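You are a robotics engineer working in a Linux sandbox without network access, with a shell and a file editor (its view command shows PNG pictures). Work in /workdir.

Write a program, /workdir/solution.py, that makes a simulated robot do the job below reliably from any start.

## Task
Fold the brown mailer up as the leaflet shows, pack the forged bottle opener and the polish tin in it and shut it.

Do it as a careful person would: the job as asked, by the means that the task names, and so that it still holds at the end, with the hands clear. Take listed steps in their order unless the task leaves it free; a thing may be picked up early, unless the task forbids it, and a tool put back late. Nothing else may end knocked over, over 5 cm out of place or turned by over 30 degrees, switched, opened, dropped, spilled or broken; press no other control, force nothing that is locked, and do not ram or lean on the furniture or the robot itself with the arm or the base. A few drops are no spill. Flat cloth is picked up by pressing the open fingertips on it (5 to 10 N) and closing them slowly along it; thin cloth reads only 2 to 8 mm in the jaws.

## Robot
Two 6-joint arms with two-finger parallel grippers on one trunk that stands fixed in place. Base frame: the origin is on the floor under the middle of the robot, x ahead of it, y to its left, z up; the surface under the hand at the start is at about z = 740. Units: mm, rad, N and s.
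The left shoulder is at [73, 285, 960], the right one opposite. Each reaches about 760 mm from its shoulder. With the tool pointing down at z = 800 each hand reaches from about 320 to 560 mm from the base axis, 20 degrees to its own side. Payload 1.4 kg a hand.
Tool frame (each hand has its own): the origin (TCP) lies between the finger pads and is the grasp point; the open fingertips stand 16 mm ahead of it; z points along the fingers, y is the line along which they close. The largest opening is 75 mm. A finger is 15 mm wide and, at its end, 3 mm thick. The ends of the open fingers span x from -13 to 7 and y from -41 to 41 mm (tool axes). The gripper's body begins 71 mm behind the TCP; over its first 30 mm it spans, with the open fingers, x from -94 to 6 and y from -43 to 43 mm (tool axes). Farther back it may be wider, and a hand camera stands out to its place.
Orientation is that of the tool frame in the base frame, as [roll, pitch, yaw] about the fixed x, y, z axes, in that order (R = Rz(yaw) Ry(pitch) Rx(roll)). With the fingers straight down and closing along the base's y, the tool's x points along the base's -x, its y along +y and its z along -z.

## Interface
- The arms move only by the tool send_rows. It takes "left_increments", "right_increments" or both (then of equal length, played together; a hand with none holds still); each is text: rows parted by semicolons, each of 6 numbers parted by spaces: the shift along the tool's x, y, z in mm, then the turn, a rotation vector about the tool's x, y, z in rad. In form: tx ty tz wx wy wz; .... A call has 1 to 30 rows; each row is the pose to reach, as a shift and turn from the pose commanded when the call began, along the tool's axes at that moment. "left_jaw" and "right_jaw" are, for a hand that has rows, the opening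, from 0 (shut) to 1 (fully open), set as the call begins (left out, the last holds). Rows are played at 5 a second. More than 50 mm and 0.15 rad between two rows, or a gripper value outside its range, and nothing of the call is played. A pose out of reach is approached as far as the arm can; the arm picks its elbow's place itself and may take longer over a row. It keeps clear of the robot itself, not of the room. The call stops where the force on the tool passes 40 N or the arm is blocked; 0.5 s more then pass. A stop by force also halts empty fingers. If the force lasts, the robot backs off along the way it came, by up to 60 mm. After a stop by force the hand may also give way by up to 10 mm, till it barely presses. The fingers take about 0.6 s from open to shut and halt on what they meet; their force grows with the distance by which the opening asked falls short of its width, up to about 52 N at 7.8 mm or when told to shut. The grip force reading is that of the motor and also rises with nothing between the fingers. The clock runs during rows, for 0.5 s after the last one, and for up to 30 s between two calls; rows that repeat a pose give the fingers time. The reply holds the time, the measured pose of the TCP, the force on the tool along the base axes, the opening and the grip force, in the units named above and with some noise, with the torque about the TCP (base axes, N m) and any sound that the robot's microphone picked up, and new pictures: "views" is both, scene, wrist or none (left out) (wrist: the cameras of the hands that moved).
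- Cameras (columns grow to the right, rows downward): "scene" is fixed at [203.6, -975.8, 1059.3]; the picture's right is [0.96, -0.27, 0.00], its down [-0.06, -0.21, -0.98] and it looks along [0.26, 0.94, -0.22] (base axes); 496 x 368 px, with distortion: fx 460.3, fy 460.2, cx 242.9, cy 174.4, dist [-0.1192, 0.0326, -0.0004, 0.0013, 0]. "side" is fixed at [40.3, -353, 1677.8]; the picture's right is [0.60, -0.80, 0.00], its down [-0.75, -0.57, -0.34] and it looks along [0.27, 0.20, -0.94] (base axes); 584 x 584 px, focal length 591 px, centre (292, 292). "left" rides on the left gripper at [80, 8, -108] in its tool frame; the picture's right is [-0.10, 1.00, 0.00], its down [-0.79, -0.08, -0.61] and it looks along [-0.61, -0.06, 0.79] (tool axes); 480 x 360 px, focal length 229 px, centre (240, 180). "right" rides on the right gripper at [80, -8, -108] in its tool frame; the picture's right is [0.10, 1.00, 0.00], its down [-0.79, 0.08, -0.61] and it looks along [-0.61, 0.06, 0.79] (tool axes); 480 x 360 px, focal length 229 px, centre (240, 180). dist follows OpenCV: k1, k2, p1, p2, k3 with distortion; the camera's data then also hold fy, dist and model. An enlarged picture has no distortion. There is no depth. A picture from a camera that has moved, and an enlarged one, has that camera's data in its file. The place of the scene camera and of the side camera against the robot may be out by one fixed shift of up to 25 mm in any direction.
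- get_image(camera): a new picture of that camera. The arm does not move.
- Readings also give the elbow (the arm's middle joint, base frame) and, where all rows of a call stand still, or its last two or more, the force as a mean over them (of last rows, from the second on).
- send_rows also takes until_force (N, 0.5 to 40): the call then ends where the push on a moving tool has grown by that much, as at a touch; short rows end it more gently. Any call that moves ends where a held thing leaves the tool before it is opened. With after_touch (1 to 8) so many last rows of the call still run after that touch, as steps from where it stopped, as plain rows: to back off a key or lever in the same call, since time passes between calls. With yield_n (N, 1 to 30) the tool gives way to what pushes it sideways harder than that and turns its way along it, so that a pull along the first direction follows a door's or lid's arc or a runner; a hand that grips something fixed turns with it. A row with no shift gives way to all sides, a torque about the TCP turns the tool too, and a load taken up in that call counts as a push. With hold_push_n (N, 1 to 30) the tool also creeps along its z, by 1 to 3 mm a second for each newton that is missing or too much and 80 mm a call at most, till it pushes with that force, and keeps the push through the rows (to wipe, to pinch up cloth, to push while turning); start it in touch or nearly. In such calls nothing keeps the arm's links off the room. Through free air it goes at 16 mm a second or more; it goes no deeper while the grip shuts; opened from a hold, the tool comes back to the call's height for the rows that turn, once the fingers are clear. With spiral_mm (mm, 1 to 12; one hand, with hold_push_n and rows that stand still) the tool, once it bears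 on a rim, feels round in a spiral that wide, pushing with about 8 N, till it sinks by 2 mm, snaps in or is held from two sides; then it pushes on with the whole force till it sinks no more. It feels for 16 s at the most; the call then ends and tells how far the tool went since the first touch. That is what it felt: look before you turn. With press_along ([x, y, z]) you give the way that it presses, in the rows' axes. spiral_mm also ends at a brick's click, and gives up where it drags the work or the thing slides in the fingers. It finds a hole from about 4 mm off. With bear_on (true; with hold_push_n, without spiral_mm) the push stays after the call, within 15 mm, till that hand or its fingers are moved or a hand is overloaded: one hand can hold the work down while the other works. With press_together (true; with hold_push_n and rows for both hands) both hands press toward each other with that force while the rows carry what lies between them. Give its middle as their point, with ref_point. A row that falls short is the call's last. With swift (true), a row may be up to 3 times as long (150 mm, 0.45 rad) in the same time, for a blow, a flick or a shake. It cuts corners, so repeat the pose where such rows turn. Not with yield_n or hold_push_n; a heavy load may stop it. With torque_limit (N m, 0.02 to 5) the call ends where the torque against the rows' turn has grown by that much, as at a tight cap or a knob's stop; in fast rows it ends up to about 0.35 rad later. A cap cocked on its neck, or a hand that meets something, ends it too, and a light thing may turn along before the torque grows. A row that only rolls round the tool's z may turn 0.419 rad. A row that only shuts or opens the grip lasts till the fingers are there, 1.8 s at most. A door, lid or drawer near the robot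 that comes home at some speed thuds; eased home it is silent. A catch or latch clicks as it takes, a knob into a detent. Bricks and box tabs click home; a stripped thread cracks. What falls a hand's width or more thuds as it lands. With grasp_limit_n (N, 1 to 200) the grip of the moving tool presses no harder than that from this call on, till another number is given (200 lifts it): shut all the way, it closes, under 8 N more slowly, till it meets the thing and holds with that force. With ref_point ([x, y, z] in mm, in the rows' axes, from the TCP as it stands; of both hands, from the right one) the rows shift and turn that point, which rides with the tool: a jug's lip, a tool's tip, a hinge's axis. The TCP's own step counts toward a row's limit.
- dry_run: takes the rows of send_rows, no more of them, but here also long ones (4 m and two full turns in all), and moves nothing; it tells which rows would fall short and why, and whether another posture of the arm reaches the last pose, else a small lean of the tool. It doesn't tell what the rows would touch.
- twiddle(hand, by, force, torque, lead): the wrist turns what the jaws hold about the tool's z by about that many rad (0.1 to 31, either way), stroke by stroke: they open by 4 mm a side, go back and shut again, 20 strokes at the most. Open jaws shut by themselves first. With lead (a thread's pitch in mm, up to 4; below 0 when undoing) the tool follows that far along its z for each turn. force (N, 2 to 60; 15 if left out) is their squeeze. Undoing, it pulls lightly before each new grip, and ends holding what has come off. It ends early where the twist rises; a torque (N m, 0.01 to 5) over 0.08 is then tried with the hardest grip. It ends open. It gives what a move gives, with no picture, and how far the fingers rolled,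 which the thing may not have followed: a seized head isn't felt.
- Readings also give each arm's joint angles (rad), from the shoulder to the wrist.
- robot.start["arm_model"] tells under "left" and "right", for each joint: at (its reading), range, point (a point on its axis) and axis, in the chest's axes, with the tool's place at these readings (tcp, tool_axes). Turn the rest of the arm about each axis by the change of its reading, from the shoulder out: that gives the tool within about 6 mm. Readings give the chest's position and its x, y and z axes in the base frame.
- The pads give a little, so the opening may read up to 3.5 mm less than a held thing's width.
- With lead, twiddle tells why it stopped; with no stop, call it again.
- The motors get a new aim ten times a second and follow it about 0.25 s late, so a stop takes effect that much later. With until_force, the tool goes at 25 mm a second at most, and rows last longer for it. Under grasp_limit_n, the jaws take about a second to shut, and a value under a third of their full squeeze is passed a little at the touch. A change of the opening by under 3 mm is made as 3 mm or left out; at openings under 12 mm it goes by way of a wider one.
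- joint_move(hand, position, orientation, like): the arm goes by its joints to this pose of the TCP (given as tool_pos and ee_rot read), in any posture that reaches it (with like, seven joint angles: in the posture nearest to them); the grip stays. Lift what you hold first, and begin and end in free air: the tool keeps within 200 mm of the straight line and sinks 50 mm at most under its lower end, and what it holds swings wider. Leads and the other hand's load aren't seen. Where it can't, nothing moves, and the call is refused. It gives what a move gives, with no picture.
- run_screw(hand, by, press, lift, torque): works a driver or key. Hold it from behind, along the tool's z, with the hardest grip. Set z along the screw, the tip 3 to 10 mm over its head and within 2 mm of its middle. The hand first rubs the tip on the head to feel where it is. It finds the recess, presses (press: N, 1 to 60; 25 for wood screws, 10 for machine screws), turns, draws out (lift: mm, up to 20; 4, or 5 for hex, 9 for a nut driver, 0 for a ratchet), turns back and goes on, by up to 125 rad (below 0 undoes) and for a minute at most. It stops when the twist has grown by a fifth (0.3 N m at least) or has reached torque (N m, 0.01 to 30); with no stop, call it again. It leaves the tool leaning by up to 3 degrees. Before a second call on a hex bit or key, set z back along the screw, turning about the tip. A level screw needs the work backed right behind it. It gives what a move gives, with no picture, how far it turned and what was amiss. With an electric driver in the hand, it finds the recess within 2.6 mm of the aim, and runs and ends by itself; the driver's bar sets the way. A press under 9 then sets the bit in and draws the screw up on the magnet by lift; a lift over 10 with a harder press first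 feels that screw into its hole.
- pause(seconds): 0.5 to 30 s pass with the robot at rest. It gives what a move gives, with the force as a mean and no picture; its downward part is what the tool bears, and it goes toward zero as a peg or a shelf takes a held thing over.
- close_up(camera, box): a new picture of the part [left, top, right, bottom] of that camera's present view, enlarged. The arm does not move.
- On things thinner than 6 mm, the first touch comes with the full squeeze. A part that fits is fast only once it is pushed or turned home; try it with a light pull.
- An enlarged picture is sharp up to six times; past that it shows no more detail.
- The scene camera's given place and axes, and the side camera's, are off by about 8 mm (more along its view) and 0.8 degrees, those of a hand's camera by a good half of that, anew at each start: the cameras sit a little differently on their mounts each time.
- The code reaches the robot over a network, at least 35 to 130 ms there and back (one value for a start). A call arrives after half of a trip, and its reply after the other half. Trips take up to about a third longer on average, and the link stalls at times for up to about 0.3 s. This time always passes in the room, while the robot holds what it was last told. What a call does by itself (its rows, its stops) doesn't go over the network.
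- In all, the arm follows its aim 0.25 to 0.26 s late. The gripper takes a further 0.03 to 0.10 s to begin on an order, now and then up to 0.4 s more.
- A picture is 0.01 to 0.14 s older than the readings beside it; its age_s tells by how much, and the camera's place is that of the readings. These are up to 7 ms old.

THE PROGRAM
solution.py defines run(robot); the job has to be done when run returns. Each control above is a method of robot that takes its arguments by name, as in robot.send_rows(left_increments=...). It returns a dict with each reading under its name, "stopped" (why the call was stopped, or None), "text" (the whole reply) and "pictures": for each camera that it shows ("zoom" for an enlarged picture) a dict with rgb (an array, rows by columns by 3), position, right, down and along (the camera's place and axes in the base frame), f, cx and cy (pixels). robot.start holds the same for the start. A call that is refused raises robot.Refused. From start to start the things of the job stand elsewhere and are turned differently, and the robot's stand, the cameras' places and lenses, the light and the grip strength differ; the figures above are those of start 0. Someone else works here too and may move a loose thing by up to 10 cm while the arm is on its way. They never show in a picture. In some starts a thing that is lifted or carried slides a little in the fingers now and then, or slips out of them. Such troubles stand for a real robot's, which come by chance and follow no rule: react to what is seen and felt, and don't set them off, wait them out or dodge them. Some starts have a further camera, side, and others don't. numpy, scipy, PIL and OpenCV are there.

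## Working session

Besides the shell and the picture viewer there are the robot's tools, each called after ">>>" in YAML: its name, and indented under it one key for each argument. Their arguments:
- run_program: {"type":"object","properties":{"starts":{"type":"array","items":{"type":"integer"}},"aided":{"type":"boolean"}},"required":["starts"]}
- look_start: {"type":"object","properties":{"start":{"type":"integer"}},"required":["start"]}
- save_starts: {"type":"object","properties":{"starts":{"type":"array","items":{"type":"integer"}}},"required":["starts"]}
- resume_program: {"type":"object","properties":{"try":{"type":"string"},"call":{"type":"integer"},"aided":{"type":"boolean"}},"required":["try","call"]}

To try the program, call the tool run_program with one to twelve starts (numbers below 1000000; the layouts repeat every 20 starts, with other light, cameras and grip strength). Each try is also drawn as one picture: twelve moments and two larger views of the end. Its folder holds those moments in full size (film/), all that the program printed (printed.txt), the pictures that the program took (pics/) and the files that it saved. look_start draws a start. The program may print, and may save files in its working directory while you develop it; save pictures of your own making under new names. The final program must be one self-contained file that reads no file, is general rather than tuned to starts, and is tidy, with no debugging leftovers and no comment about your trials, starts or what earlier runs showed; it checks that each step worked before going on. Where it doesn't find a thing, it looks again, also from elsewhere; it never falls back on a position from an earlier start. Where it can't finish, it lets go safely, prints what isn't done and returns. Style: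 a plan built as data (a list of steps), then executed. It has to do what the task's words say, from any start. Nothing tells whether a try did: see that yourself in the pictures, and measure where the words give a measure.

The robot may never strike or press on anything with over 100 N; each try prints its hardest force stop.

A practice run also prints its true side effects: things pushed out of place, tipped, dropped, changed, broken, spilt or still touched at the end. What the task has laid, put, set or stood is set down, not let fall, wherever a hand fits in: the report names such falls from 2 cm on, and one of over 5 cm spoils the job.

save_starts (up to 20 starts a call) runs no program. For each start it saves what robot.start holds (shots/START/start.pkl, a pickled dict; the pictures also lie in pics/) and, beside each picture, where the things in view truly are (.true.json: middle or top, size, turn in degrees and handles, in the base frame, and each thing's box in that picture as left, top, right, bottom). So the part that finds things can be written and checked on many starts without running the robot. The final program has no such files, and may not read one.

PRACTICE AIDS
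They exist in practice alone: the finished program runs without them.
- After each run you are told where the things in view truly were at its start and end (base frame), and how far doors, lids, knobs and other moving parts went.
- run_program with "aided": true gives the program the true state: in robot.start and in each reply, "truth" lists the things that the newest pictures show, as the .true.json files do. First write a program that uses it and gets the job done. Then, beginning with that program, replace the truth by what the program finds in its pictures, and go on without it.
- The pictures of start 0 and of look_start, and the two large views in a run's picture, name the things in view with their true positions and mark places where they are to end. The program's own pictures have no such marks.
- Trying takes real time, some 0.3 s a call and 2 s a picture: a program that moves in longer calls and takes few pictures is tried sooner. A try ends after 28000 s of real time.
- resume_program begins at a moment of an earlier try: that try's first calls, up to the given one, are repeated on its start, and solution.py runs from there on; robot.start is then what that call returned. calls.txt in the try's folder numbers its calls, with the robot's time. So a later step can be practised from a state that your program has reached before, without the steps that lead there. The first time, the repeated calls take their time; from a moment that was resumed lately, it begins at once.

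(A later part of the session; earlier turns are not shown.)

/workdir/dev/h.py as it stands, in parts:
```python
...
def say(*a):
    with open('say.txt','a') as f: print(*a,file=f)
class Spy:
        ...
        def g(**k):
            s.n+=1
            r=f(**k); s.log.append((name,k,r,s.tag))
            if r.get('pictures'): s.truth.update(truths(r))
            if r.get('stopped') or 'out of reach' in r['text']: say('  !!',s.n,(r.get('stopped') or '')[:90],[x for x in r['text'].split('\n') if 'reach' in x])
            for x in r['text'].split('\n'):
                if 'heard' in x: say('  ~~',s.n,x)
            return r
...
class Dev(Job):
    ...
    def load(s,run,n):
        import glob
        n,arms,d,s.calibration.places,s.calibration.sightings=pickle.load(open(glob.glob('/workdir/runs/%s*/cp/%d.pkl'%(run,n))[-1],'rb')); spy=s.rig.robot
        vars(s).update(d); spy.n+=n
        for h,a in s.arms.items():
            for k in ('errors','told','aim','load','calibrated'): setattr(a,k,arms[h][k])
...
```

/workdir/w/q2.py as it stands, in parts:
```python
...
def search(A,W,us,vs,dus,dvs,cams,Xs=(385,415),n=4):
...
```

View /workdir/w/o.png

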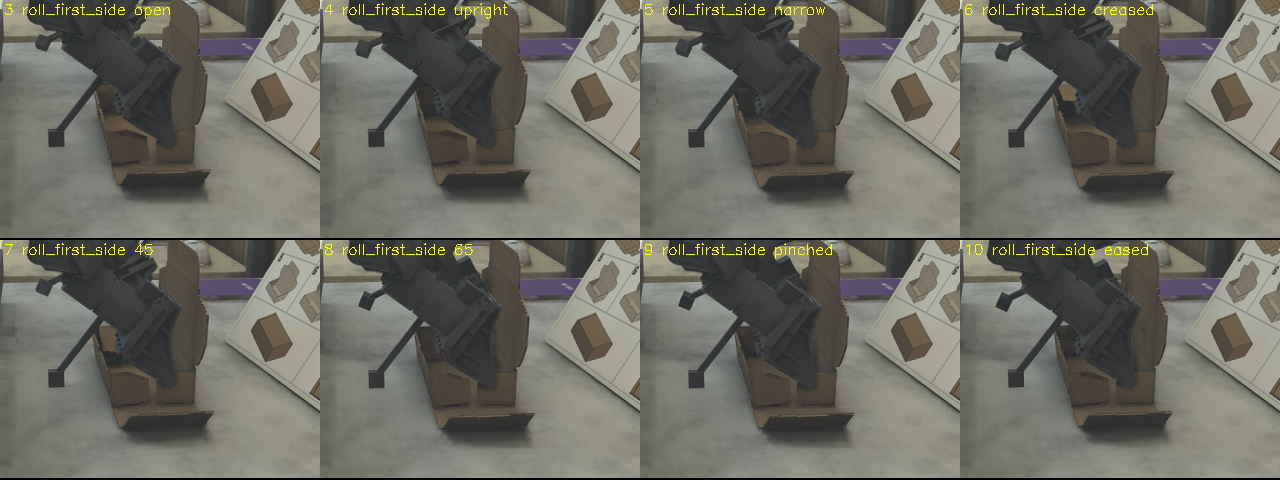

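```bash
cd /workdir && cat > rt.py <<'EOF'
import re,sys,glob
for d in sorted(glob.glob('runs/%s*'%sys.argv[1])):
    row=[]
    for l in open(d+'/say.txt'):
        w=l.split()
        if not w: continue
        if w[0] in sys.argv[2].split() and 'outer' in l:
            hands=[h for h in re.findall(r'([lr])\[([^\]]*)\]\[([^\]]*)\](\d+)',l) if abs(int(h[1].split()[1]))<25 and abs(int(h[1].split()[0]))>50]
            if not hands: continue
            h=hands[0]; S=h[0].upper(); g=lambda k:(re.search(r'\b'+k+r' (-?\d+)',l) or [0,'-'])[1]
            if w[0] in('eased','down','pinched'): row.append(w[0][0]+g(S+'rim')+('(%s)'%h[3] if int(h[3])>11 else ''))
            else: row.append('%s:%s/%s/%s%s'%(w[0][:2],g(S+'outer'),g(S+'rim'),g(S+'inner'),'E' if max(int(g(S+e+' ear').replace('-','0')) for e in('front','back'))>96 else ''))
        elif 'click' in l and row: row.append('CLICK')
        elif w[0] in('OK','NOT') and 'roll' in w[1]: print(d[-7:].strip('_sta'),w[1][5],*row,w[0]); row=[]
EOF
python3 rt.py 094 "creased 45 65 pinched eased down"
```

```text
rt0 f cr:84/79/38 45:88/92/42 65:90/98/60 p74 e78 d79 CLICK p80 e80 d80 OK
rt0 s cr:90/75/38 45:90/99/42 65:90/85/79 p71 e76 d80 CLICK p81 e81 d82 OK
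rt1 f cr:82/78/30 45:91/78/30E NOT
rt1 f cr:83/64/51 45:88/84/57 65:89/89/74 p71 e76 d76 p77 e78 CLICK d80 OK
rt1 s cr:88/80/39 45:90/99/44 65:89/91/71 p70 e71 d71 p76 e77 d80 OK
rt11 f cr:83/81/28 45:91/80/31E 65:90/92/70 p71 e70 d70 p73 e69 d78 OK
rt11 s cr:88/73/32 45:90/98/36 65:90/98/59 p72 e78(13) CLICK d81 OK
rt12 f cr:85/80/30 45:91/79/38E 65:89/90/72 p68 e71 d71 p73 e73 d80 OK
rt12 s cr:90/66/29 45:90/99/34 65:90/98/60 p83(18) NOT
rt12 s cr:86/81/51 45:90/94/49 65:90/94/65 p72 CLICK e81(13) d81 OK
rt19 f cr:84/76/31 45:91/70/51E 65:88/76/86 p68 e68 d68 p68 e66 d67 NOT
rt19 f cr:86/56/79 45:90/65/78 65:89/63/101 p65 e66 d67 p66 e66 d66 NOT
rt19 f cr:82/48/72 45:87/55/90 65:90/66/112 p66 e66 d66 p66 e67 d68 NOT
rt19 f cr:86/56/79 45:88/62/85 65:89/61/103 p64 e65 d65 p65 e65 d66 NOT
rt3 f cr:84/80/30 45:91/78/38E 65:89/96/64 p70 e71 d71 p69 e70 d75 OK
rt3 s NOT
rt3 s NOT
rt3 s cr:88/98/26 45:89/98/46 65:90/93/67 p70 e78 CLICK d81 OK
rt5 f cr:84/74/41 45:90/86/46 65:89/92/69 p69 e70 d70 p69 e70 d72 NOT
rt5 f cr:84/58/74 45:89/86/73 65:89/75/96 p70 e70 d70 p69 e69 d70 NOT
rt5 f cr:84/57/79 45:87/59/89 65:88/72/92 p68 e70 d70 p68 e69 d71 NOT
rt5 f cr:84/54/81 45:87/58/91 65:88/71/93 p69 e70 d71 p70 e70 d70 NOT
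rt6 f cr:85/80/32 45:91/88/39E 65:89/90/72 p70 e71 d72 p70 e69 d69 NOT
rt6 f cr:84/61/74 45:87/76/69 65:89/75/96 p68 e69 d73 p73 e73 d75 OK
rt6 s cr:88/71/30 45:90/99/34 65:90/98/60 p86(19) NOT
rt6 s cr:87/88/46 45:90/94/50 65:90/97/61 p69 e79(13) CLICK d81 OK
rt8 f cr:83/70/48 45:90/87/48 65:89/88/76 p69 e72 d72 p72 e70 d72 OK
rt8 s cr:86/83/31 45:90/99/35 65:90/98/60 p77(17) NOT
rt8 s cr:86/80/55 45:90/90/54 65:89/88/74 p71 e78 CLICK d81 OK
rt9 f cr:82/77/33 45:91/76/33E NOT
rt9 f cr:82/72/41 45:91/68/50E 65:89/91/71 p73 e80(13) CLICK d81 OK
rt9 s cr:89/72/30 45:90/99/34 65:90/99/59 p83(18) NOT
rt9 s cr:87/86/48 45:90/93/50 65:89/94/67 p69 e76 CLICK d81 OK
```

```bash
cd /workdir && grep -B4 "row 1 steps" runs/094_start1/say.txt runs/094_start9/say.txt | cut -c1-200; python3 - <<'EOF'
import pickle
L=pickle.load(open('/workdir/runs/094_start1/log.pkl','rb'))
print(L[280][0],L[280][2]['stopped'],L[280][1])
EOF
for s in 3 6 12 0 9 11; do echo == $s; grep -E "^ +(120|67 1|74 1|helped|home) " runs/094_start$s/say.txt | sed -E 's/ \|.*(lid [-0-9]+).*(tuck [0-9]+)/ \1 \2/; s/ \|.*//; s/ +/ /g'; done
```

```text
runs/094_start1/say.txt-   narrow l[-89  -8  58][ 0 -2 -1]22 r[90 32 37][ -3   0 -10]2 [392, -26, 741] -87 0 | back 89, front 82, Lback ear 91, Lfront ear 89, Linner 22, Louter 88, Lrim 43, Rback ear 
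runs/094_start1/say.txt-   creased l[-90  -4  52][  1  -1 -10]22 r[90 32 37][-3 -1 -9]2 [392, -26, 741] -87 0 | back 89, front 82, Lback ear 91, Lfront ear 90, Linner 30, Louter 82, Lrim 78, Rback ear
runs/094_start1/say.txt-   45 l[-80  -5  51][  7   4 -14]23 r[91 32 37][-3 -1 -9]2 [392, -27, 741] -87 0 | back 89, front 85, Lback ear 96, Lfront ear 106, Linner 30, Louter 91, Lrim 78, Lwing -2, lid
runs/094_start1/say.txt-  !! 280 stopped in row 5 (left hand): the held thing left the tool; the commanded pose is now the  []
runs/094_start1/say.txt:  TROUBLE roll_first_side 281 row 1 steps farther than a row can; nothing moved ['roll_first_side:1812', 'roll:1753', 'move:997', 'move:831', 'play:813', 'g:2028']
--
runs/094_start9/say.txt-   narrow l[-89  -8  59][ 0 -1 -1]22 r[90 32 35][ -3   0 -10]2 [381, -15, 741] -88 0 | back 90, front 83, Lback ear 90, Lfront ear 89, Linner 23, Louter 88, Lrim 39, Rback ear 
runs/094_start9/say.txt-   creased l[-90  -6  50][ 1 -1 -9]22 r[90 32 35][ -3  -1 -10]2 [381, -15, 741] -88 0 | back 91, front 83, Lback ear 90, Lfront ear 90, Linner 33, Louter 82, Lrim 77, Rback ear
runs/094_start9/say.txt-   45 l[-81  -6  50][  7   2 -14]22 r[90 32 35][-4 -2 -9]2 [381, -15, 741] -88 0 | back 91, front 85, Lback ear 107, Lfront ear 106, Linner 33, Louter 91, Lrim 76, Rback ear 96
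runs/094_start9/say.txt-  !! 290 stopped in row 6 (left hand): the held thing left the tool; the commanded pose is now the  []
runs/094_start9/say.txt:  TROUBLE roll_first_side 291 row 1 steps farther than a row can; nothing moved ['roll_first_side:1812', 'roll:1753', 'move:997', 'move:831', 'play:813', 'g:2028']
send_rows stopped in row 5 (left hand): the held thing left the tool; the commanded pose is now the measured one {'left_increments': '-0.516 -3.636 3.593 -0.07142 -0.00483 0.04376; -1.266 -7.404 7.714 -0.14330 -0.01176 0.08635; -1.917 -10.958 12.262 -0.21673 -0.01976 0.12762; -1.944 -12.294 17.487 -0.30256 -0.02842 0.17093; -1.628 -12.858 22.651 -0.39181 -0.03680 0.21405; -0.960 -12.561 27.523 -0.48478 -0.04453 0.25764; -0.960 -12.561 27.523 -0.48478 -0.04453 0.25764'}
== 3
 120 l[-14 47 151][-1 1 -4]44 [399, -6, 745] -91 4 lid 2 tuck 115
== 6
 120 l[-12 49 153][ 1 3 -4]44 [391, -5, 741] -91 0 lid -3 tuck 120
== 12
 120 l[-12 47 154][ 1 2 -6]44 [384, -7, 741] -92 0 lid 4 tuck 115
== 0
 120 l[-13 42 151][ 1 5 -4]44 [397, -11, 741] -90 0 lid 7 tuck 113
 helped l[-11 -34 70][ 3 3 -6]31 r[ 35 -16 71][-1 2 -4]0 [402, -11, 741] -90 0 lid 80 tuck 105
 home l[-58 -67 109][-2 -1 1]41 r[ 36 -17 56][ -1 1 -15]0 [402, -11, 741] -90 0 lid 91 tuck 88
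== 9
 120 l[-12 45 153][ 0 1 -5]44 [391, -29, 741] -86 0
 helped l[-15 -37 65][ 0 0 -1]24 r[ 35 -17 72][ 0 0 -3]0 [388, -27, 741] -86 0 lid 78 tuck 140
 home l[-58 -71 107][-1 -1 1]41 r[ 35 -17 55][ 0 0 -14]0 [388, -27, 741] -86 0 lid 91 tuck 91
== 11
 120 l[-12 51 154][ 0 1 -4]44 [374, -4, 741] -93 0 lid -4 tuck 117
 helped l[-12 -35 68][ 0 0 -2]30 r[ 36 -14 76][ 1 -1 -3]0 [374, -5, 741] -93 0 lid 76 tuck 119
 home l[-58 -70 108][-2 -1 1]41 r[ 38 -15 56][ 1 -2 -12]0 [374, -4, 741] -93 0 lid 91 tuck 89
```

```bash
cd /workdir && ls src dev && cat src/h_steps.py
```

```text
dev:
all.py
base0.py
clear.py
devtools.py
e1.py
e2.py
e3.py
e4.py
e5.py
h.py
mock.py
r.py
shapes.py
x1.py
x10.py
x11.py
x12.py
x13.py
x14.py
x15.py
x16.py
x17.py
x18.py
x19.py
x2.py
x20.py
x21.py
x22.py
x23.py
x24.py
x25.py
x26.py
x27.py
x28.py
x29.py
x3.py
x30.py
x31.py
x4.py
x5.py
x6.py
x7.py
x8.py
x9.py
y1.py
y2.py
y3.py
y4.py
y5.py
y6.py
z1.py

src:
a_geo.py
b_blank.py
c_vision.py
c_wtrack.py
d_rig.py
e_goals.py
g_job.py
h_asurvey.py
h_awares.py
h_steps.py
h_xplan.py
# ---------------------------------------------------------------- the steps

DRAG_SPOTS = [(u * s, v) for s in (-1, 1) for u, v in ((183, 0), (122, 0), (120, -78), (120, 78), (104, 175), (55, 240), (55, -80))]
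EAR_HOLD = Hold(lean(30, -20, -30), 10, 25, 22)
FLOOR_HOLD = Hold(lean(12, -25, 270), 25, -10)
MIDDLE = np.array([0, 70.0, 0])
HAND_BALLS = np.array([(x, y, -69, 11) for x in np.linspace(-83, -4, 5) for y in np.linspace(-35, 35, 5)]
                      + [(-44, 0, z, 32) for z in (-105, -135, -166)] + [(x, 0, -115, 18) for x in (30, 60, 90)])


def drag_pose(hand, box, spot, middle, height):
    """Shut fingers on a spot (u, v, turn of the hand); their lean suits the arm when the blank lies at middle."""
    place = apply(middle, (*spot[:2], 0))
    toward = np.degrees(np.arctan2(300 * SIDE[hand] - place[1], 60 - place[0]))
    tilt = np.interp(np.hypot(place[0] - 60, place[1] - 300 * SIDE[hand]), (380, 600), (0, 40))
    R = middle[:3, :3].T @ slant(tilt, toward, toward - spot[2] * SIDE[hand])
    return box @ tip(R, (*spot[:2], CARD + height))[0]


def arm_balls(arm, T):
    """Balls (x, y, z, radius) that cover the hand, wrist and forearm when the tool is at this pose."""
    frames, _, joints = chain(arm.hand, arm.joints_for(T))
    hand = np.c_[apply(frames[-1] @ TOOL_ZERO, HAND_BALLS[:, :3]), HAND_BALLS[:, 3]]
    forearm = np.c_[np.linspace(apply(frames[2], (140, 0, 324)), joints[3], 7), np.full(7, 32)]
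    wrist = np.c_[np.linspace(joints[3], joints[4], 3), np.full(3, 38)]
    return np.vstack([hand, forearm, wrist, np.r_[apply(frames[3], (399, 0, 379)), 30]])


def arms_gap(job, poses):
    a, b = (arm_balls(job.arms[hand], T) for hand, T in zip(HANDS, poses))
    return (np.linalg.norm(a[:, None, :3] - b[:, :3], axis=2) - a[:, 3:] - b[:, 3]).min()


def plan_stroke(job, path):
    """The two spots, far apart, by which the hands can drag the blank along this path."""
    middle, usable, frames = path[len(path) // 2], {}, panel_frames(job.angles)
    flat = [(*spot, turn) for turn in (50, -35) for spot in DRAG_SPOTS
            if any(inside(PANELS[name][3], *spot) and frames[name][2, 2] > cosd(12) for name in PANELS)]
    for hand, arm in job.arms.items():
        def fits(spot):
            places = [apply(box, (*spot[:2], 0)) for box in path]
            return (all(p[0] > job.front + 15 and p[1] * SIDE[hand] > -60 for p in places)
                    and all(off_plate(drag_pose(hand, box, spot, middle, 0)) for box in path)
                    and all(arm.joints_for(drag_pose(hand, box, spot, middle, h)) is not None
                            for box in (path[0], middle, path[-1]) for h in (-20, 60)))
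        usable[hand] = [spot for spot in flat if fits(spot)]

    def apart(pair):
        return min((box[:2, :2] @ np.subtract(*pair)[:2])[1] for box in path)

    for pair in sorted(((a, b) for a in usable['left'] for b in usable['right']), key=apart, reverse=True):
        if apart(pair) > 150 and all(arms_gap(job, [drag_pose(h, box, spot, middle, 60) for h, spot in zip(HANDS, pair)]) > 30
                                     for box in (path[0], middle, path[-1])):
            return dict(zip(HANDS, pair))
    return None


def way_home(job):
    """The shift of the blank's middle and the turn that bring the mailer to its working place."""
    start, end = (place_of(T @ shift(*MIDDLE)) for T in (job.box, job.home))
    return np.r_[end[:2] - start[:2], wrap(end[2] - start[2])]


def is_home(job):
    leeway = (10, 20, 4.5) if len(job.calibration.places) < 2 else (14, 30, 6) if job.home is not job.tray else (20, 30, 7)
    return job.angles['lid'] > 20 or job.angles['floor'] > 5 or np.all(np.abs(way_home(job)) < leeway)


def bring_home(job):
    if job.angles['front'] < 60:
        return drag_blank(job)
    wall = min(job.angles['front'], 90)
    job.fly('left', backed(front_grip(wall), 60), 40)
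    job.move('left', front_grip(wall), step=15)
    job.move('left', front_grip(wall), jaw=0, rest=6)
    job.check_pinch('left')
    job.slide('left', job.home, [front_grip(wall)] * 10, rest=2)
    job.move('left', front_grip(wall), jaw=30, rest=4)
    job.move('left', backed(front_grip(wall), 70), rest=0)


def drag_blank(job):
    """One stroke that brings the blank toward its working place."""
    start, way = place_of(job.box @ shift(*MIDDLE)), way_home(job)
    for most in (50, 30, 15):
        stroke = way * (1, 1, min(1, most / (abs(way[2]) + 1e-9)))
        n = int(max(np.linalg.norm(stroke[:2]) / 12, abs(stroke[2]) / 3)) + 2
        path = [on_table(*(start + stroke * s)) @ shift(*-MIDDLE) for s in np.linspace(0, 1, n + 1)]
        spots = plan_stroke(job, path)
        if spots:
            break
    else:
        raise Failed('the blank lies out of reach')
    rig, middle, newtons = job.rig, path[len(path) // 2], 10
    leads = {hand: np.zeros(3) for hand in HANDS}

    def poses(box, height=0):
        return {h: drag_pose(h, box, spots[h], middle, height) for h in HANDS}

    def sliding(hand, i):
        before, T = poses(path[i - 1])[hand], poses(path[i])[hand]
        return shift(*leads[hand]) @ T, newtons * (0.4 * unit(T[:3, 3] - before[:3, 3]) - UP)

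    for hand, T in poses(path[0], 60).items():
        rig.fly({hand: T}, {hand: 0}, rest=0, grasp_limit_n=200)
    rig.move({h: [T] for h, T in poses(path[0], 8).items()}, rest=0)
    rig.bear(poses(path[0]), 5, newtons)
    for part in [*np.array_split(range(1, n + 1), 1 + n // 4), [n], [n]]:
        rig.move({h: [sliding(h, i) for i in part] for h in HANDS}, rest=1)
        rig.feel(*HANDS)
        say('    lag', *[np.r_[job.arms[h].lag()[:2] - leads[h][:2], job.arms[h].trim[2], job.arms[h].push()].round() for h in HANDS])
        for hand, arm in job.arms.items():
            leads[hand] = np.clip(arm.lag(), -15, 15) * (1, 1, 0)
    ends = {h: shift(*-arm.lag() - arm.trim) @ arm.tool(arm.aim) for h, arm in job.arms.items()}
    rig.move({h: [(T, -newtons * UP), T, poses(path[-1], 60)[h]] for h, T in ends.items()}, rest=0)
    job.box = path[-1]


def lift_side_flap(job, side):
    hold = Hold(lean(46, 20, -60), -130, 35, 22)
    job.press(side, hold)
    job.lift_edge(side, hold, (-SIDE_END, 10), 56, 13, 44)
    job.stand_by(side, rest=0)
    job.unpress(side, hold)
    job.angles.update({side + ' rim': 2, side + ' inner': 17})


def crease_rim(job, side):
    """Takes the raised inner wall by its faces and bends it up while pulling, which creases the rim's hinge."""
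    hold, v, width = Hold(lean(49, 20, -68), -134, 40, 24), 15, 38
    most = np.clip(2.75 * (job.angles[side + ' rim'] + job.angles[side + ' inner']) + 4, 54, 62)

    def under(u, w):
        return tip(lean(-45, 0, 270), (u, v, w), NO_PUSH, width, -np.sign(lean(-45, 0, 270)[0, 1]) * width / 2)

    def grip(rim, inner, pull=0):
        R = pointing(-outward(rim + inner), np.array([0, -1, 0])) @ ry(min(0, 7 - rim / 5))
        return at(R, side_flap(0, rim, inner, 30, v), pull * outward(rim + inner + 22))

    job.press(side, hold)
    job.fly(side, under(-225, 60), width)
    job.move(side, under(-222, 12), under(-217, 4.5), step=12, rest=2)
    job.move(side, under(-200, 4.5), grip(6, 39), step=5)
    job.move(side, grip(6, 39), jaw=0, rest=8, grasp_limit_n=30)
    job.note('pinched')
    job.check_pinch(side)
    for rim, pull in ((10, 8), (18, 13), (36, 14), (most - 12, 14), (most, 14)):
        goal = grip(rim, 34, pull)
        job.move(side, goal, hold=[hold.on(0.5 * goal[1])], turn=4, rest=2)
        job.rig.feel(side)
        job.note('bent %d %.1f %s' % (rim, job.arms[side].trim[2], job.felt(side)[1].round()))
    job.move(side, grip(38, 22), hold=[hold.on()])
    job.move(side, grip(32, 20), jaw=25, rest=6, grasp_limit_n=200)
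    job.move(side, backed(grip(32, 20), 45), moved(backed(grip(32, 20), 45), (0, 0, 40)), rest=0)
    job.stand_by(side, rest=0)
    job.unpress(side, hold)
    job.angles.update({side + ' rim': 30, side + ' inner': 20})
    job.done.add(side + ' rim')


def lift_back_ear(job, side):
    hold = EAR_HOLD
    job.press(side, hold)
    job.lift_edge(side, hold, (-147.3, 77), 52, 8, 48)
    job.stand_by(side, rest=0)
    job.unpress(side, hold)
    job.angles[side + ' back ear'] = 22


def crease_back_ear(job, side):
    """Pushes the raised ear far over, so that it springs back to about upright."""
    hold, now = EAR_HOLD, job.angles[side + ' back ear']

    def finger(deg, r=42, off=5, push=0):
        place = (-EAR_U, 80, CARD / 2) + r * outward(deg) + off * outward(deg - 90)
        return at(lean(-40, 0, 270), place, push * outward(deg + 90))

    start = tip(lean(-40, 0, 270), (-160, 80, 4.5)) if now < 40 else finger(now - 25)
    job.press(side, hold)
    job.fly(side, moved(start, (0, 0, 70)))
    job.move(side, start, step=15, rest=2)
    if now < 40:
        job.move(side, tip(lean(-40, 0, 270), (-143, 80, 4.5)), step=6, rest=0)
    job.move(side, *[finger(a, push=1.5) for a in np.arange(160, max(now, 30), -13)[::-1]], step=10, rest=2)
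    job.note('over')
    job.rig.wait(8)
    job.move(side, *[finger(a, off=8) for a in (140, 120, 100, 80, 60)], moved(finger(60), (0, 0, 60)), rest=0)
    job.stand_by(side, rest=0)
    job.unpress(side, hold)
    job.angles[side + ' back ear'] = 92


def back_ear(deg, dv, push=NO_PUSH, ahead=0.0, spot=(22, 36)):
    """The pinch on the left back ear when the back wall stands at this angle."""
    return at(lean(0, dv, 270), (-EAR_U, FLOOR_V + ahead, CARD / 2) + rx(deg) @ (0, *spot), push)


def raise_back(job):
    """Both hands take the back ears, stand the back wall up by them and draw the mailer to where there is room."""
    way = np.clip(job.tray[0, 3] - job.box[0, 3], 0, 130)
    first = next((dv for dv in (20, 15, 10, 5)
                  if all(job.reaches(h, moved(back_ear(0, dv), (0, 8, 8))) for h in HANDS)), 0)
    turned = first + 40
    job.fly_both(moved(back_ear(0, 0), (0, 0, 60)), 44)
    job.move_both(moved(back_ear(0, 0), (0, 0, 15)), back_ear(0, first), step=15, rest=2)
    job.move_both(back_ear(0, first), jaw=0, rest=6)
    job.check_pinch(*HANDS)
    job.move_both(*[back_ear(a, first - a, (0, 1.5, -3), min(way, 190 * (1 - cosd(a)))) for a in range(0, turned + 1, 5)],
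                  back_ear(turned, -40, (0, 2, -3), way), step=10, rest=2)
    job.box, job.home = job.box @ shift(y=way), job.tray
    job.move_both(back_ear(turned, -40, (0, -2, -8)), jaw=0, rest=4, grasp_limit_n=10)
    job.move_both(*[back_ear(a, -40, (0, -2, -8)) for a in range(turned + 5, 91, 5)], rest=2)
    job.move_both(back_ear(90, -40, (0, 0, -8)), jaw=0, rest=3, grasp_limit_n=200)
    job.note('90')
    job.rig.wait(10)
    job.move_both(*[back_ear(a, 50 - a, -3 * UP) for a in range(85, 44, -5)], back_ear(45, 5), rest=2)
    job.note('45')
    job.move_both(back_ear(45, 5), jaw=40, rest=4)
    job.move_both(moved(back_ear(45, -5), (0, -15, 70)), rest=0)
    job.angles.update(back=50, floor=0)


def take_back_ear(job, dv, spot):
    """The right hand pinches its back ear. Gives the goals by which it turns the back wall from there."""
    now = job.angles['back']

    def turned(deg, push=NO_PUSH):
        return back_ear(deg, dv + now - deg, push, spot=spot)

    job.fly('right', moved(back_ear(now, -15), (0, -15, 70)), 44)
    job.move('right', turned(now), step=15, rest=1)
    job.move('right', turned(now), jaw=0, rest=6)
    job.check_pinch('right')
    return turned


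def front_grip(wall, push=NO_PUSH, tipped=0.0, jaws=None):
    """The left hand's pinch on the front wall, when the floor is tipped about its back edge."""
    hinge = (-25, FLOOR_V, CARD / 2) + rx(-tipped) @ (0, -2 * FLOOR_V, 0)
    return at(rx(90 - (jaws or wall)) @ lean(-27, 0, 180), hinge + rx(-wall) @ (0, -30, 0), push)


def crease_front(job):
    """Tips the floor up to get at the front wall, takes that and turns it far over, so that it springs back upright."""
    now, back = job.angles['front'], job.angles['back']
    tipped, first, over = np.clip(40 - now, 0, 22), max(now, 50), 139 + 3 * job.attempt
    if tipped:
        ear = take_back_ear(job, -24, (22, 36))
        job.move('right', ear(back - tipped, -3 * UP), step=10, turn=4, rest=2)
        job.note('tipped', pt=(0, -20, 20), size=300)
    start = front_grip(now + tipped, tipped=tipped, jaws=first)
    job.fly('left', moved(backed(start, 32), (0, 10, 35)), 54)
    job.move('left', backed(start, 32), start, step=15, rest=2)
    job.note('astride', pt=(0, -20, 20), size=300)
    job.move('left', front_grip(first, tipped=tipped), jaw=0, step=5, rest=6)
    job.note('pinched', pt=(0, -20, 20), size=300)
    if tipped:
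        job.move('right', ear(back - tipped), jaw=40, rest=4)
        job.move('right', moved(back_ear(back - tipped, -12), (0, -12, 60)), rest=0)
        job.stand_by('right', rest=0)
    job.check_pinch('left')
    down, near = -5 * UP, on_table(315, 0, -90)
    job.move('left', front_grip(max(first, 70)), front_grip(max(first, 85), down), step=10, rest=0)
    job.slide('left', near, [front_grip(a, down) for a in np.linspace(max(first, 85), over, 12)], rest=2)
    job.note('over', pt=(0, -20, 20), size=300)
    job.rig.wait(20)
    job.slide('left', job.tray, [front_grip(a, 0.6 * down) for a in np.linspace(over, 88, 12)], rest=0)
    job.move('left', front_grip(88))
    job.note('back', pt=(0, -20, 20), size=300)
    job.move('left', front_grip(88), jaw=30, rest=4)
    job.move('left', backed(front_grip(88), 70), rest=0)
    job.angles['front'] = 86


def crease_front_ear(job, side):
    """Takes the ear from above and turns it far in, so that it springs back to about square."""
    wall, now = job.angles['front'], job.angles[side + ' front ear']
    hold = Hold(lean(30, 0, -60), 125, 0, 15)

    def grip(deg, turn=None):
        ear = panel_frames({'front': min(wall, 92), 'left front ear': deg})['left front ear']
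        return at(lean(0, 0, 360 - (deg if turn is None else turn)), apply(ear, (-EAR_U - 36, -FLOOR_V - 32, CARD / 2)))

    start = max(now, 25)
    job.press(side, hold)
    job.fly(side, moved(grip(now + 5, start), (0, 0, 60)), 44)
    job.move(side, grip(now + 5, start), step=15, rest=1)
    job.move(side, grip(start), jaw=0, rest=6, step=6, grasp_limit_n=15)
    job.note('pinched')
    job.check_pinch(side)
    job.move(side, *[grip(a) for a in np.linspace(start, 150, 19)], rest=2)
    job.note('over')
    job.rig.wait(8)
    job.move(side, *[grip(a) for a in np.linspace(150, 89, 10)])
    job.move(side, grip(89), jaw=25, rest=4, grasp_limit_n=200)
    job.move(side, moved(grip(89), (0, 0, 70)), rest=0)
    job.stand_by(side, rest=0)
    job.unpress(side, hold)
    job.angles[side + ' front ear'] = 89


def wall_finger(place, du=0, width=0, push=(0, 0)):
    """The inner one of two fingers that stand astride the left wall, at this u and w."""
    R = ry(du) @ lean(0, -27, 270)
    return at(R, (place[0], -6, place[-1]), (push[0], 0, push[1]), np.sign(R[0, 1]) * width / 2)


def astride(outer, height, du, width, push=(0, 0)):
    """The outer one of the two fingers bears on the left outer wall, that far from its hinge."""
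    on_wall = (-FLOOR_U, 0, CARD / 2) + height * outward(outer) + 4 * outward(outer - 90)
    return wall_finger(on_wall + width * outward(180 + du), du, width, push)


def crease_outer_wall(job, side):
    """Pushes the outer wall up by its flap, so that it springs back to about half way."""
    now, bend = job.angles[side + ' outer'], max(25, (job.angles[side + ' rim'] + job.angles[side + ' inner']) / 2)

    def on_flap(outer, r, du, push, off=3.5):
        return wall_finger(side_flap(outer, bend + 8, bend + r / 6, r, 0, off), du, 0, push)

    raising = [on_flap(outer, *rest) for outer, *rest in (
        (10, 3, -45, (4.5, 2)), (25, 3, -45, (4.5, 2)), (45, 4, -40, (4, 1)), (65, 9, -35, (3, 0)), (83, 18, -35, (3, 0)))
        if outer > now - 5]
    start = on_flap(max(now - 15, 0), 4, -40, (0, 0), off=12)
    if now < 12:
        start = wall_finger((-212, 14), -45)
        raising[:0] = wall_finger((-190, 8), -45), wall_finger((-168, 6), -45), wall_finger((-162, 6), -45, 0, (4.5, 0))
    job.fly(side, moved(start, (-13, 0, 46)))
    job.move(side, start, step=15, rest=0)
    job.move(side, *raising, step=6, rest=4)
    job.note('80')
    job.move(side, wall_finger((-175, 70), -50), step=15, rest=0)


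def roll(job, side):
    """Stands the outer wall up, creases the rim down on the ears, turns the inner wall in and pinches it to the outer one."""
    clicks, rolled, start = job.rig.clicks, False, moved(astride(50, 38, -50, 48), (-55, 0, 0))
    if job.angles[side + ' outer'] < 38:
        crease_outer_wall(job, side)
    else:
        job.fly(side, backed(start, 50), 48)
    job.move(side, start, jaw=48, step=15)
    job.note('open')
    job.move(side, astride(50, 38, -50, 48), astride(70, 37, -50, 48, (2, 0)), astride(89, 33, -50, 48, (4, 0)), step=8)
    job.note('upright')
    job.move(side, astride(89, 42, -50, 22, (4, 0)), jaw=22, rest=2)
    job.note('narrow')
    job.move(side, astride(89, 36, -50, 22, (4, -10)), step=3, rest=5)
    job.note('creased')
    job.move(side, astride(89, 30, -35, 22, (3, -6)), step=4)
    job.note('45')
    job.move(side, astride(89, 22, -18, 22, (3, -3)), astride(89, 13, 0, 22, (2, 0)), step=5)
    job.note('65')
    for eased in (8.8, 10):
        job.move(side, wall_finger((-92, 13), push=(1, 2)), jaw=0, rest=5)
        job.note('pinched')
        rolled = 6 < job.arms[side].width < 12
        if not rolled:
            break
        job.move(side, wall_finger((-95, 14), push=(0, -3)), jaw=eased, rest=5)
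        job.note('eased')
        job.move(side, wall_finger((-95, 10), push=(0, -4)), step=4, rest=3)
        job.note('down')
        if job.rig.clicks > clicks:
            break
        job.move(side, wall_finger((-83, 16), 0, 17), jaw=17, rest=3)
    job.move(side, wall_finger((-95, 24)), jaw=30, rest=4)
    job.move(side, backed(wall_finger((-95, 24)), 60), rest=0)
    job.stand_by(side, rest=0)
    if rolled:
        job.angles.update({side + ' outer': 90, side + ' rim': 84, side + ' inner': 96})
    if job.rig.clicks > clicks:
        lock(job, side)


def lock(job, side):
    """Notes that a side's tabs have clicked into the floor, which fixes these folds."""
    folds = {'front': 90, 'back': 90, side + ' front ear': 90, side + ' back ear': 90,
             side + ' outer': 90, side + ' rim': 84, side + ' inner': 96}
    job.angles.update(folds)
    job.locked |= set(folds)


def seat(job, side):
    """Presses a rolled wall home from above."""
    hold, clicks = Hold(lean(0, -27, 270), -92.5, 0, 20 + 3 * job.attempt, WALL_H + CARD), job.rig.clicks
    job.press(side, hold, side)
    job.rig.wait(1)
    job.note('seated')
    job.move(side, hold.on(newtons=3), hold.over(0), moved(hold.over(0), (-20, -30, 60)), rest=0)
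    if job.rig.clicks > clicks:
        lock(job, side)
    job.done.add(side + ' wall')


def roll_first_side(job):
    """The right hand holds the back wall upright by its ear while the left side is rolled."""
    ear, now = take_back_ear(job, min(0, 43 - job.angles['back']), (30, 29)), job.angles['back']

    def holding(deg, newtons):
        """The twist that goes with the push keeps the far side of the mailer on the table."""
        T, push = ear(deg, -newtons * UP)
        return at(ry(newtons / 3) @ T[:3, :3], apply(T, (0, 0, TIP)), push)

    job.move('right', *[holding(a, 5) for a in np.linspace(now, 88, 9)])
    job.rig.feel('right')
    job.note('up')
    job.move('right', holding(90, 13), rest=2)
    job.angles['back'] = 90
    job.note('held')
    roll(job, 'left')
    job.move('right', ear(90))
    if not job.locked:
        job.press('right', FLOOR_HOLD)
    job.move('right', ear(90), jaw=30, rest=4)
    job.move('right', backed(ear(90), 25), moved(backed(ear(90), 25), (0, -10, 60)), rest=0)
    if not job.locked:
        job.stand_by('right', rest=0)
        job.unpress('right', FLOOR_HOLD)


def roll_second_side(job):
    job.press('right', FLOOR_HOLD)
    roll(job, 'right')
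    job.unpress('right', FLOOR_HOLD)


# ---------------------------------------------------------------- the lid

def tuck_grip(lid, tuck, push=NO_PUSH, u=5):
    """The right hand's pinch on the tuck flap."""
    frame = panel_frames({'back': 90, 'lid': lid, 'tuck': tuck})['tuck']
    return at(rx(lid + tuck) @ lean(45, 0, 0), apply(frame, (u, TUCK_V + 14, CARD / 2)), push)


def crease_wing(job, side):
    """The other hand holds the lid by its tuck flap; a finger pushes the wing far over."""
    lid = panel_frames({'back': 90})['lid']

    def finger(deg, off=5, push=0.0):
        place = (-WING_U, 182, CARD / 2) + 36 * outward(deg) + off * outward(deg - 90)
        R = lean(np.interp(deg, (60, 160), (-45, -40)), np.interp(deg, (0, 110), (0, -42)), 180)
        return at(R, apply(lid, place), push * lid[:3, :3] @ outward(deg + 90))

    def holder(against=NO_PUSH):
        return tuck_grip(0, 0, -8 * UP - against * (0, 0.7, 0))

    job.fly(side, backed(tuck_grip(job.angles['lid'], 0), 70), 44, OTHER[side])
    job.move(side, hold=[tuck_grip(job.angles['lid'], 0)], step=15)
    job.move(side, hold=[tuck_grip(0, 0)], jaw=0, rest=6)
    job.check_pinch(OTHER[side])
    job.fly(side, backed(finger(0, 18), 70))
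    job.move(side, finger(0, 18), finger(0), hold=[holder()], step=15)
    job.note('ready', pt=(0, 50, 130), size=350)
    way = [finger(a, push=3) for a in np.linspace(0, 150, 15)]
    job.move(side, *way, hold=[holder(push) for _, push in way], step=12, turn=8, rest=2)
    job.note('over', pt=(0, 50, 130), size=350)
    job.rig.wait(8)
    job.move(side, *[finger(a, 8) for a in (130, 110, 90, 65)], backed(finger(65, 12), 60), hold=[holder()], rest=0)
    job.stand_by(side, rest=0)
    job.angles[side + ' wing'] = 92
    last = tuck_grip(0, job.angles['tuck'])
    job.move(side, hold=[last], jaw=30, rest=4)
    job.move(side, hold=[backed(last, 80)], rest=0)


def lid_clasp(lid, tuck, push=NO_PUSH, width=None):
    """One fingertip on the tuck flap and the other on the lid, astride their fold. Gives the goal and the opening."""
    frames = panel_frames({'back': 90, 'lid': lid, 'tuck': tuck})
    on_tuck, on_lid = apply(frames['tuck'], (-8, TUCK_V + 30, 0)), apply(frames['lid'], (-8, TUCK_V - 25, 0))
    R = rx(max(0, tuck / 2 + lid - 95)) @ lean(-40, 0, 180)
    width = width or (on_lid - on_tuck) @ R[:, 1]
    return at(R, on_tuck - 5 * R[:, 2], push, -width / 2), width


def clasp_lid(job):
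    """The right hand bends the tuck flap by its edge; the left one takes it over and bends it on."""
    lid, now = job.angles['lid'], job.angles['tuck']

    def pushed(lid, tuck, newtons):
        return lid_clasp(lid, tuck, newtons * rx(lid + 15) @ -UP, 44)[0]

    job.fly('left', backed(tuck_grip(lid, now, u=28), 70), 44, 'right')
    job.move('left', hold=[tuck_grip(lid, now, u=28)], step=15)
    job.move('left', hold=[tuck_grip(lid, now, u=28)], jaw=0, rest=6)
    job.check_pinch('right')
    job.move('left', hold=[tuck_grip(*a, (0, 0, -5), 28) for a in np.linspace((lid, now), (-7, 83), 12)], rest=2)
    job.note('90', pt=(0, 30, 130), size=300)
    job.fly('left', moved(pushed(-6, 84, 0), (-40, 0, 45)), 44)
    job.move('left', moved(pushed(-6, 84, 0), (0, 0, 8)), step=15)
    job.move('left', pushed(-6, 84, 0), pushed(-6, 88, 5), step=5, rest=2)
    job.note('landed', pt=(0, 30, 130), size=300)
    job.move('left', hold=[tuck_grip(-6, 82, u=28)], jaw=25, rest=4)
    job.move('left', hold=[backed(tuck_grip(-6, 82, u=28), 80)], rest=0)
    job.stand_by('right', rest=0)
    job.move('left', pushed(-3, 100, 5), pushed(0, 112, 5), pushed(0, 120, 5), step=5, rest=2)
    job.note('120', pt=(0, 30, 130), size=300)


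def on_lid(lid, newtons=0.0, height=0.0):
    frame = panel_frames({'back': 90, 'lid': lid})['lid']
    return tip(lean(38, 10, -60), apply(frame, (35, TUCK_V - 35, -height)), newtons * frame[:3, 2])


def shut(job):
    """The left hand clasps the tuck flap to the lid and leads it in behind the front wall; the right one presses home."""
    def clasp(lid, tuck, forward, down):
        goal, width = lid_clasp(lid, tuck, rx(lid) @ (0, -forward, -down))
        job.move('left', goal, jaw=width, step=8, rest=2)
        job.note('%d %d %s' % (lid, tuck, job.arms['left'].lag().round()), pt=(0, 0, 90), size=300)
        return goal, width

    clasp_lid(job)
    clasp(0, 124, 0, 4)
    clasp(12, 130, 1, 3)
    for bent in (130, 140):
        for lid, tuck in ((35, bent), (55, bent), (67, bent - 3), (74, 116)):
            goal, width = clasp(lid, tuck, 1.5, 1.5)
        if job.arms['left'].lag()[2] > -6:
            break
    else:
        raise Failed('the lid does not go in')
    job.fly('left', backed(on_lid(70, 0, 15), 60), hand='right')
    job.move('left', hold=[on_lid(70, 0, 15), on_lid(74), on_lid(78, 5)], step=8, rest=2)
    job.note('helped', pt=(0, 0, 90), size=300)
    job.move('left', moved(goal, NO_PUSH), jaw=width + 10, rest=3)
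    job.note('opened', pt=(0, 0, 90), size=300)
    job.move('left', backed(goal, 70), step=10, rest=0)
    job.note('out', pt=(0, 0, 90), size=300)
    job.move('left', hold=[on_lid(90, 6), on_lid(90, 14)], step=6, rest=3)
    job.note('home', pt=(0, 0, 90), size=300)
    job.stand_by('left', rest=0)
    job.rig.wait(30)
    job.move('left', hold=[on_lid(90, 2), on_lid(90, 0, 60)], step=10)
    job.angles.update(lid=90, tuck=90)
```

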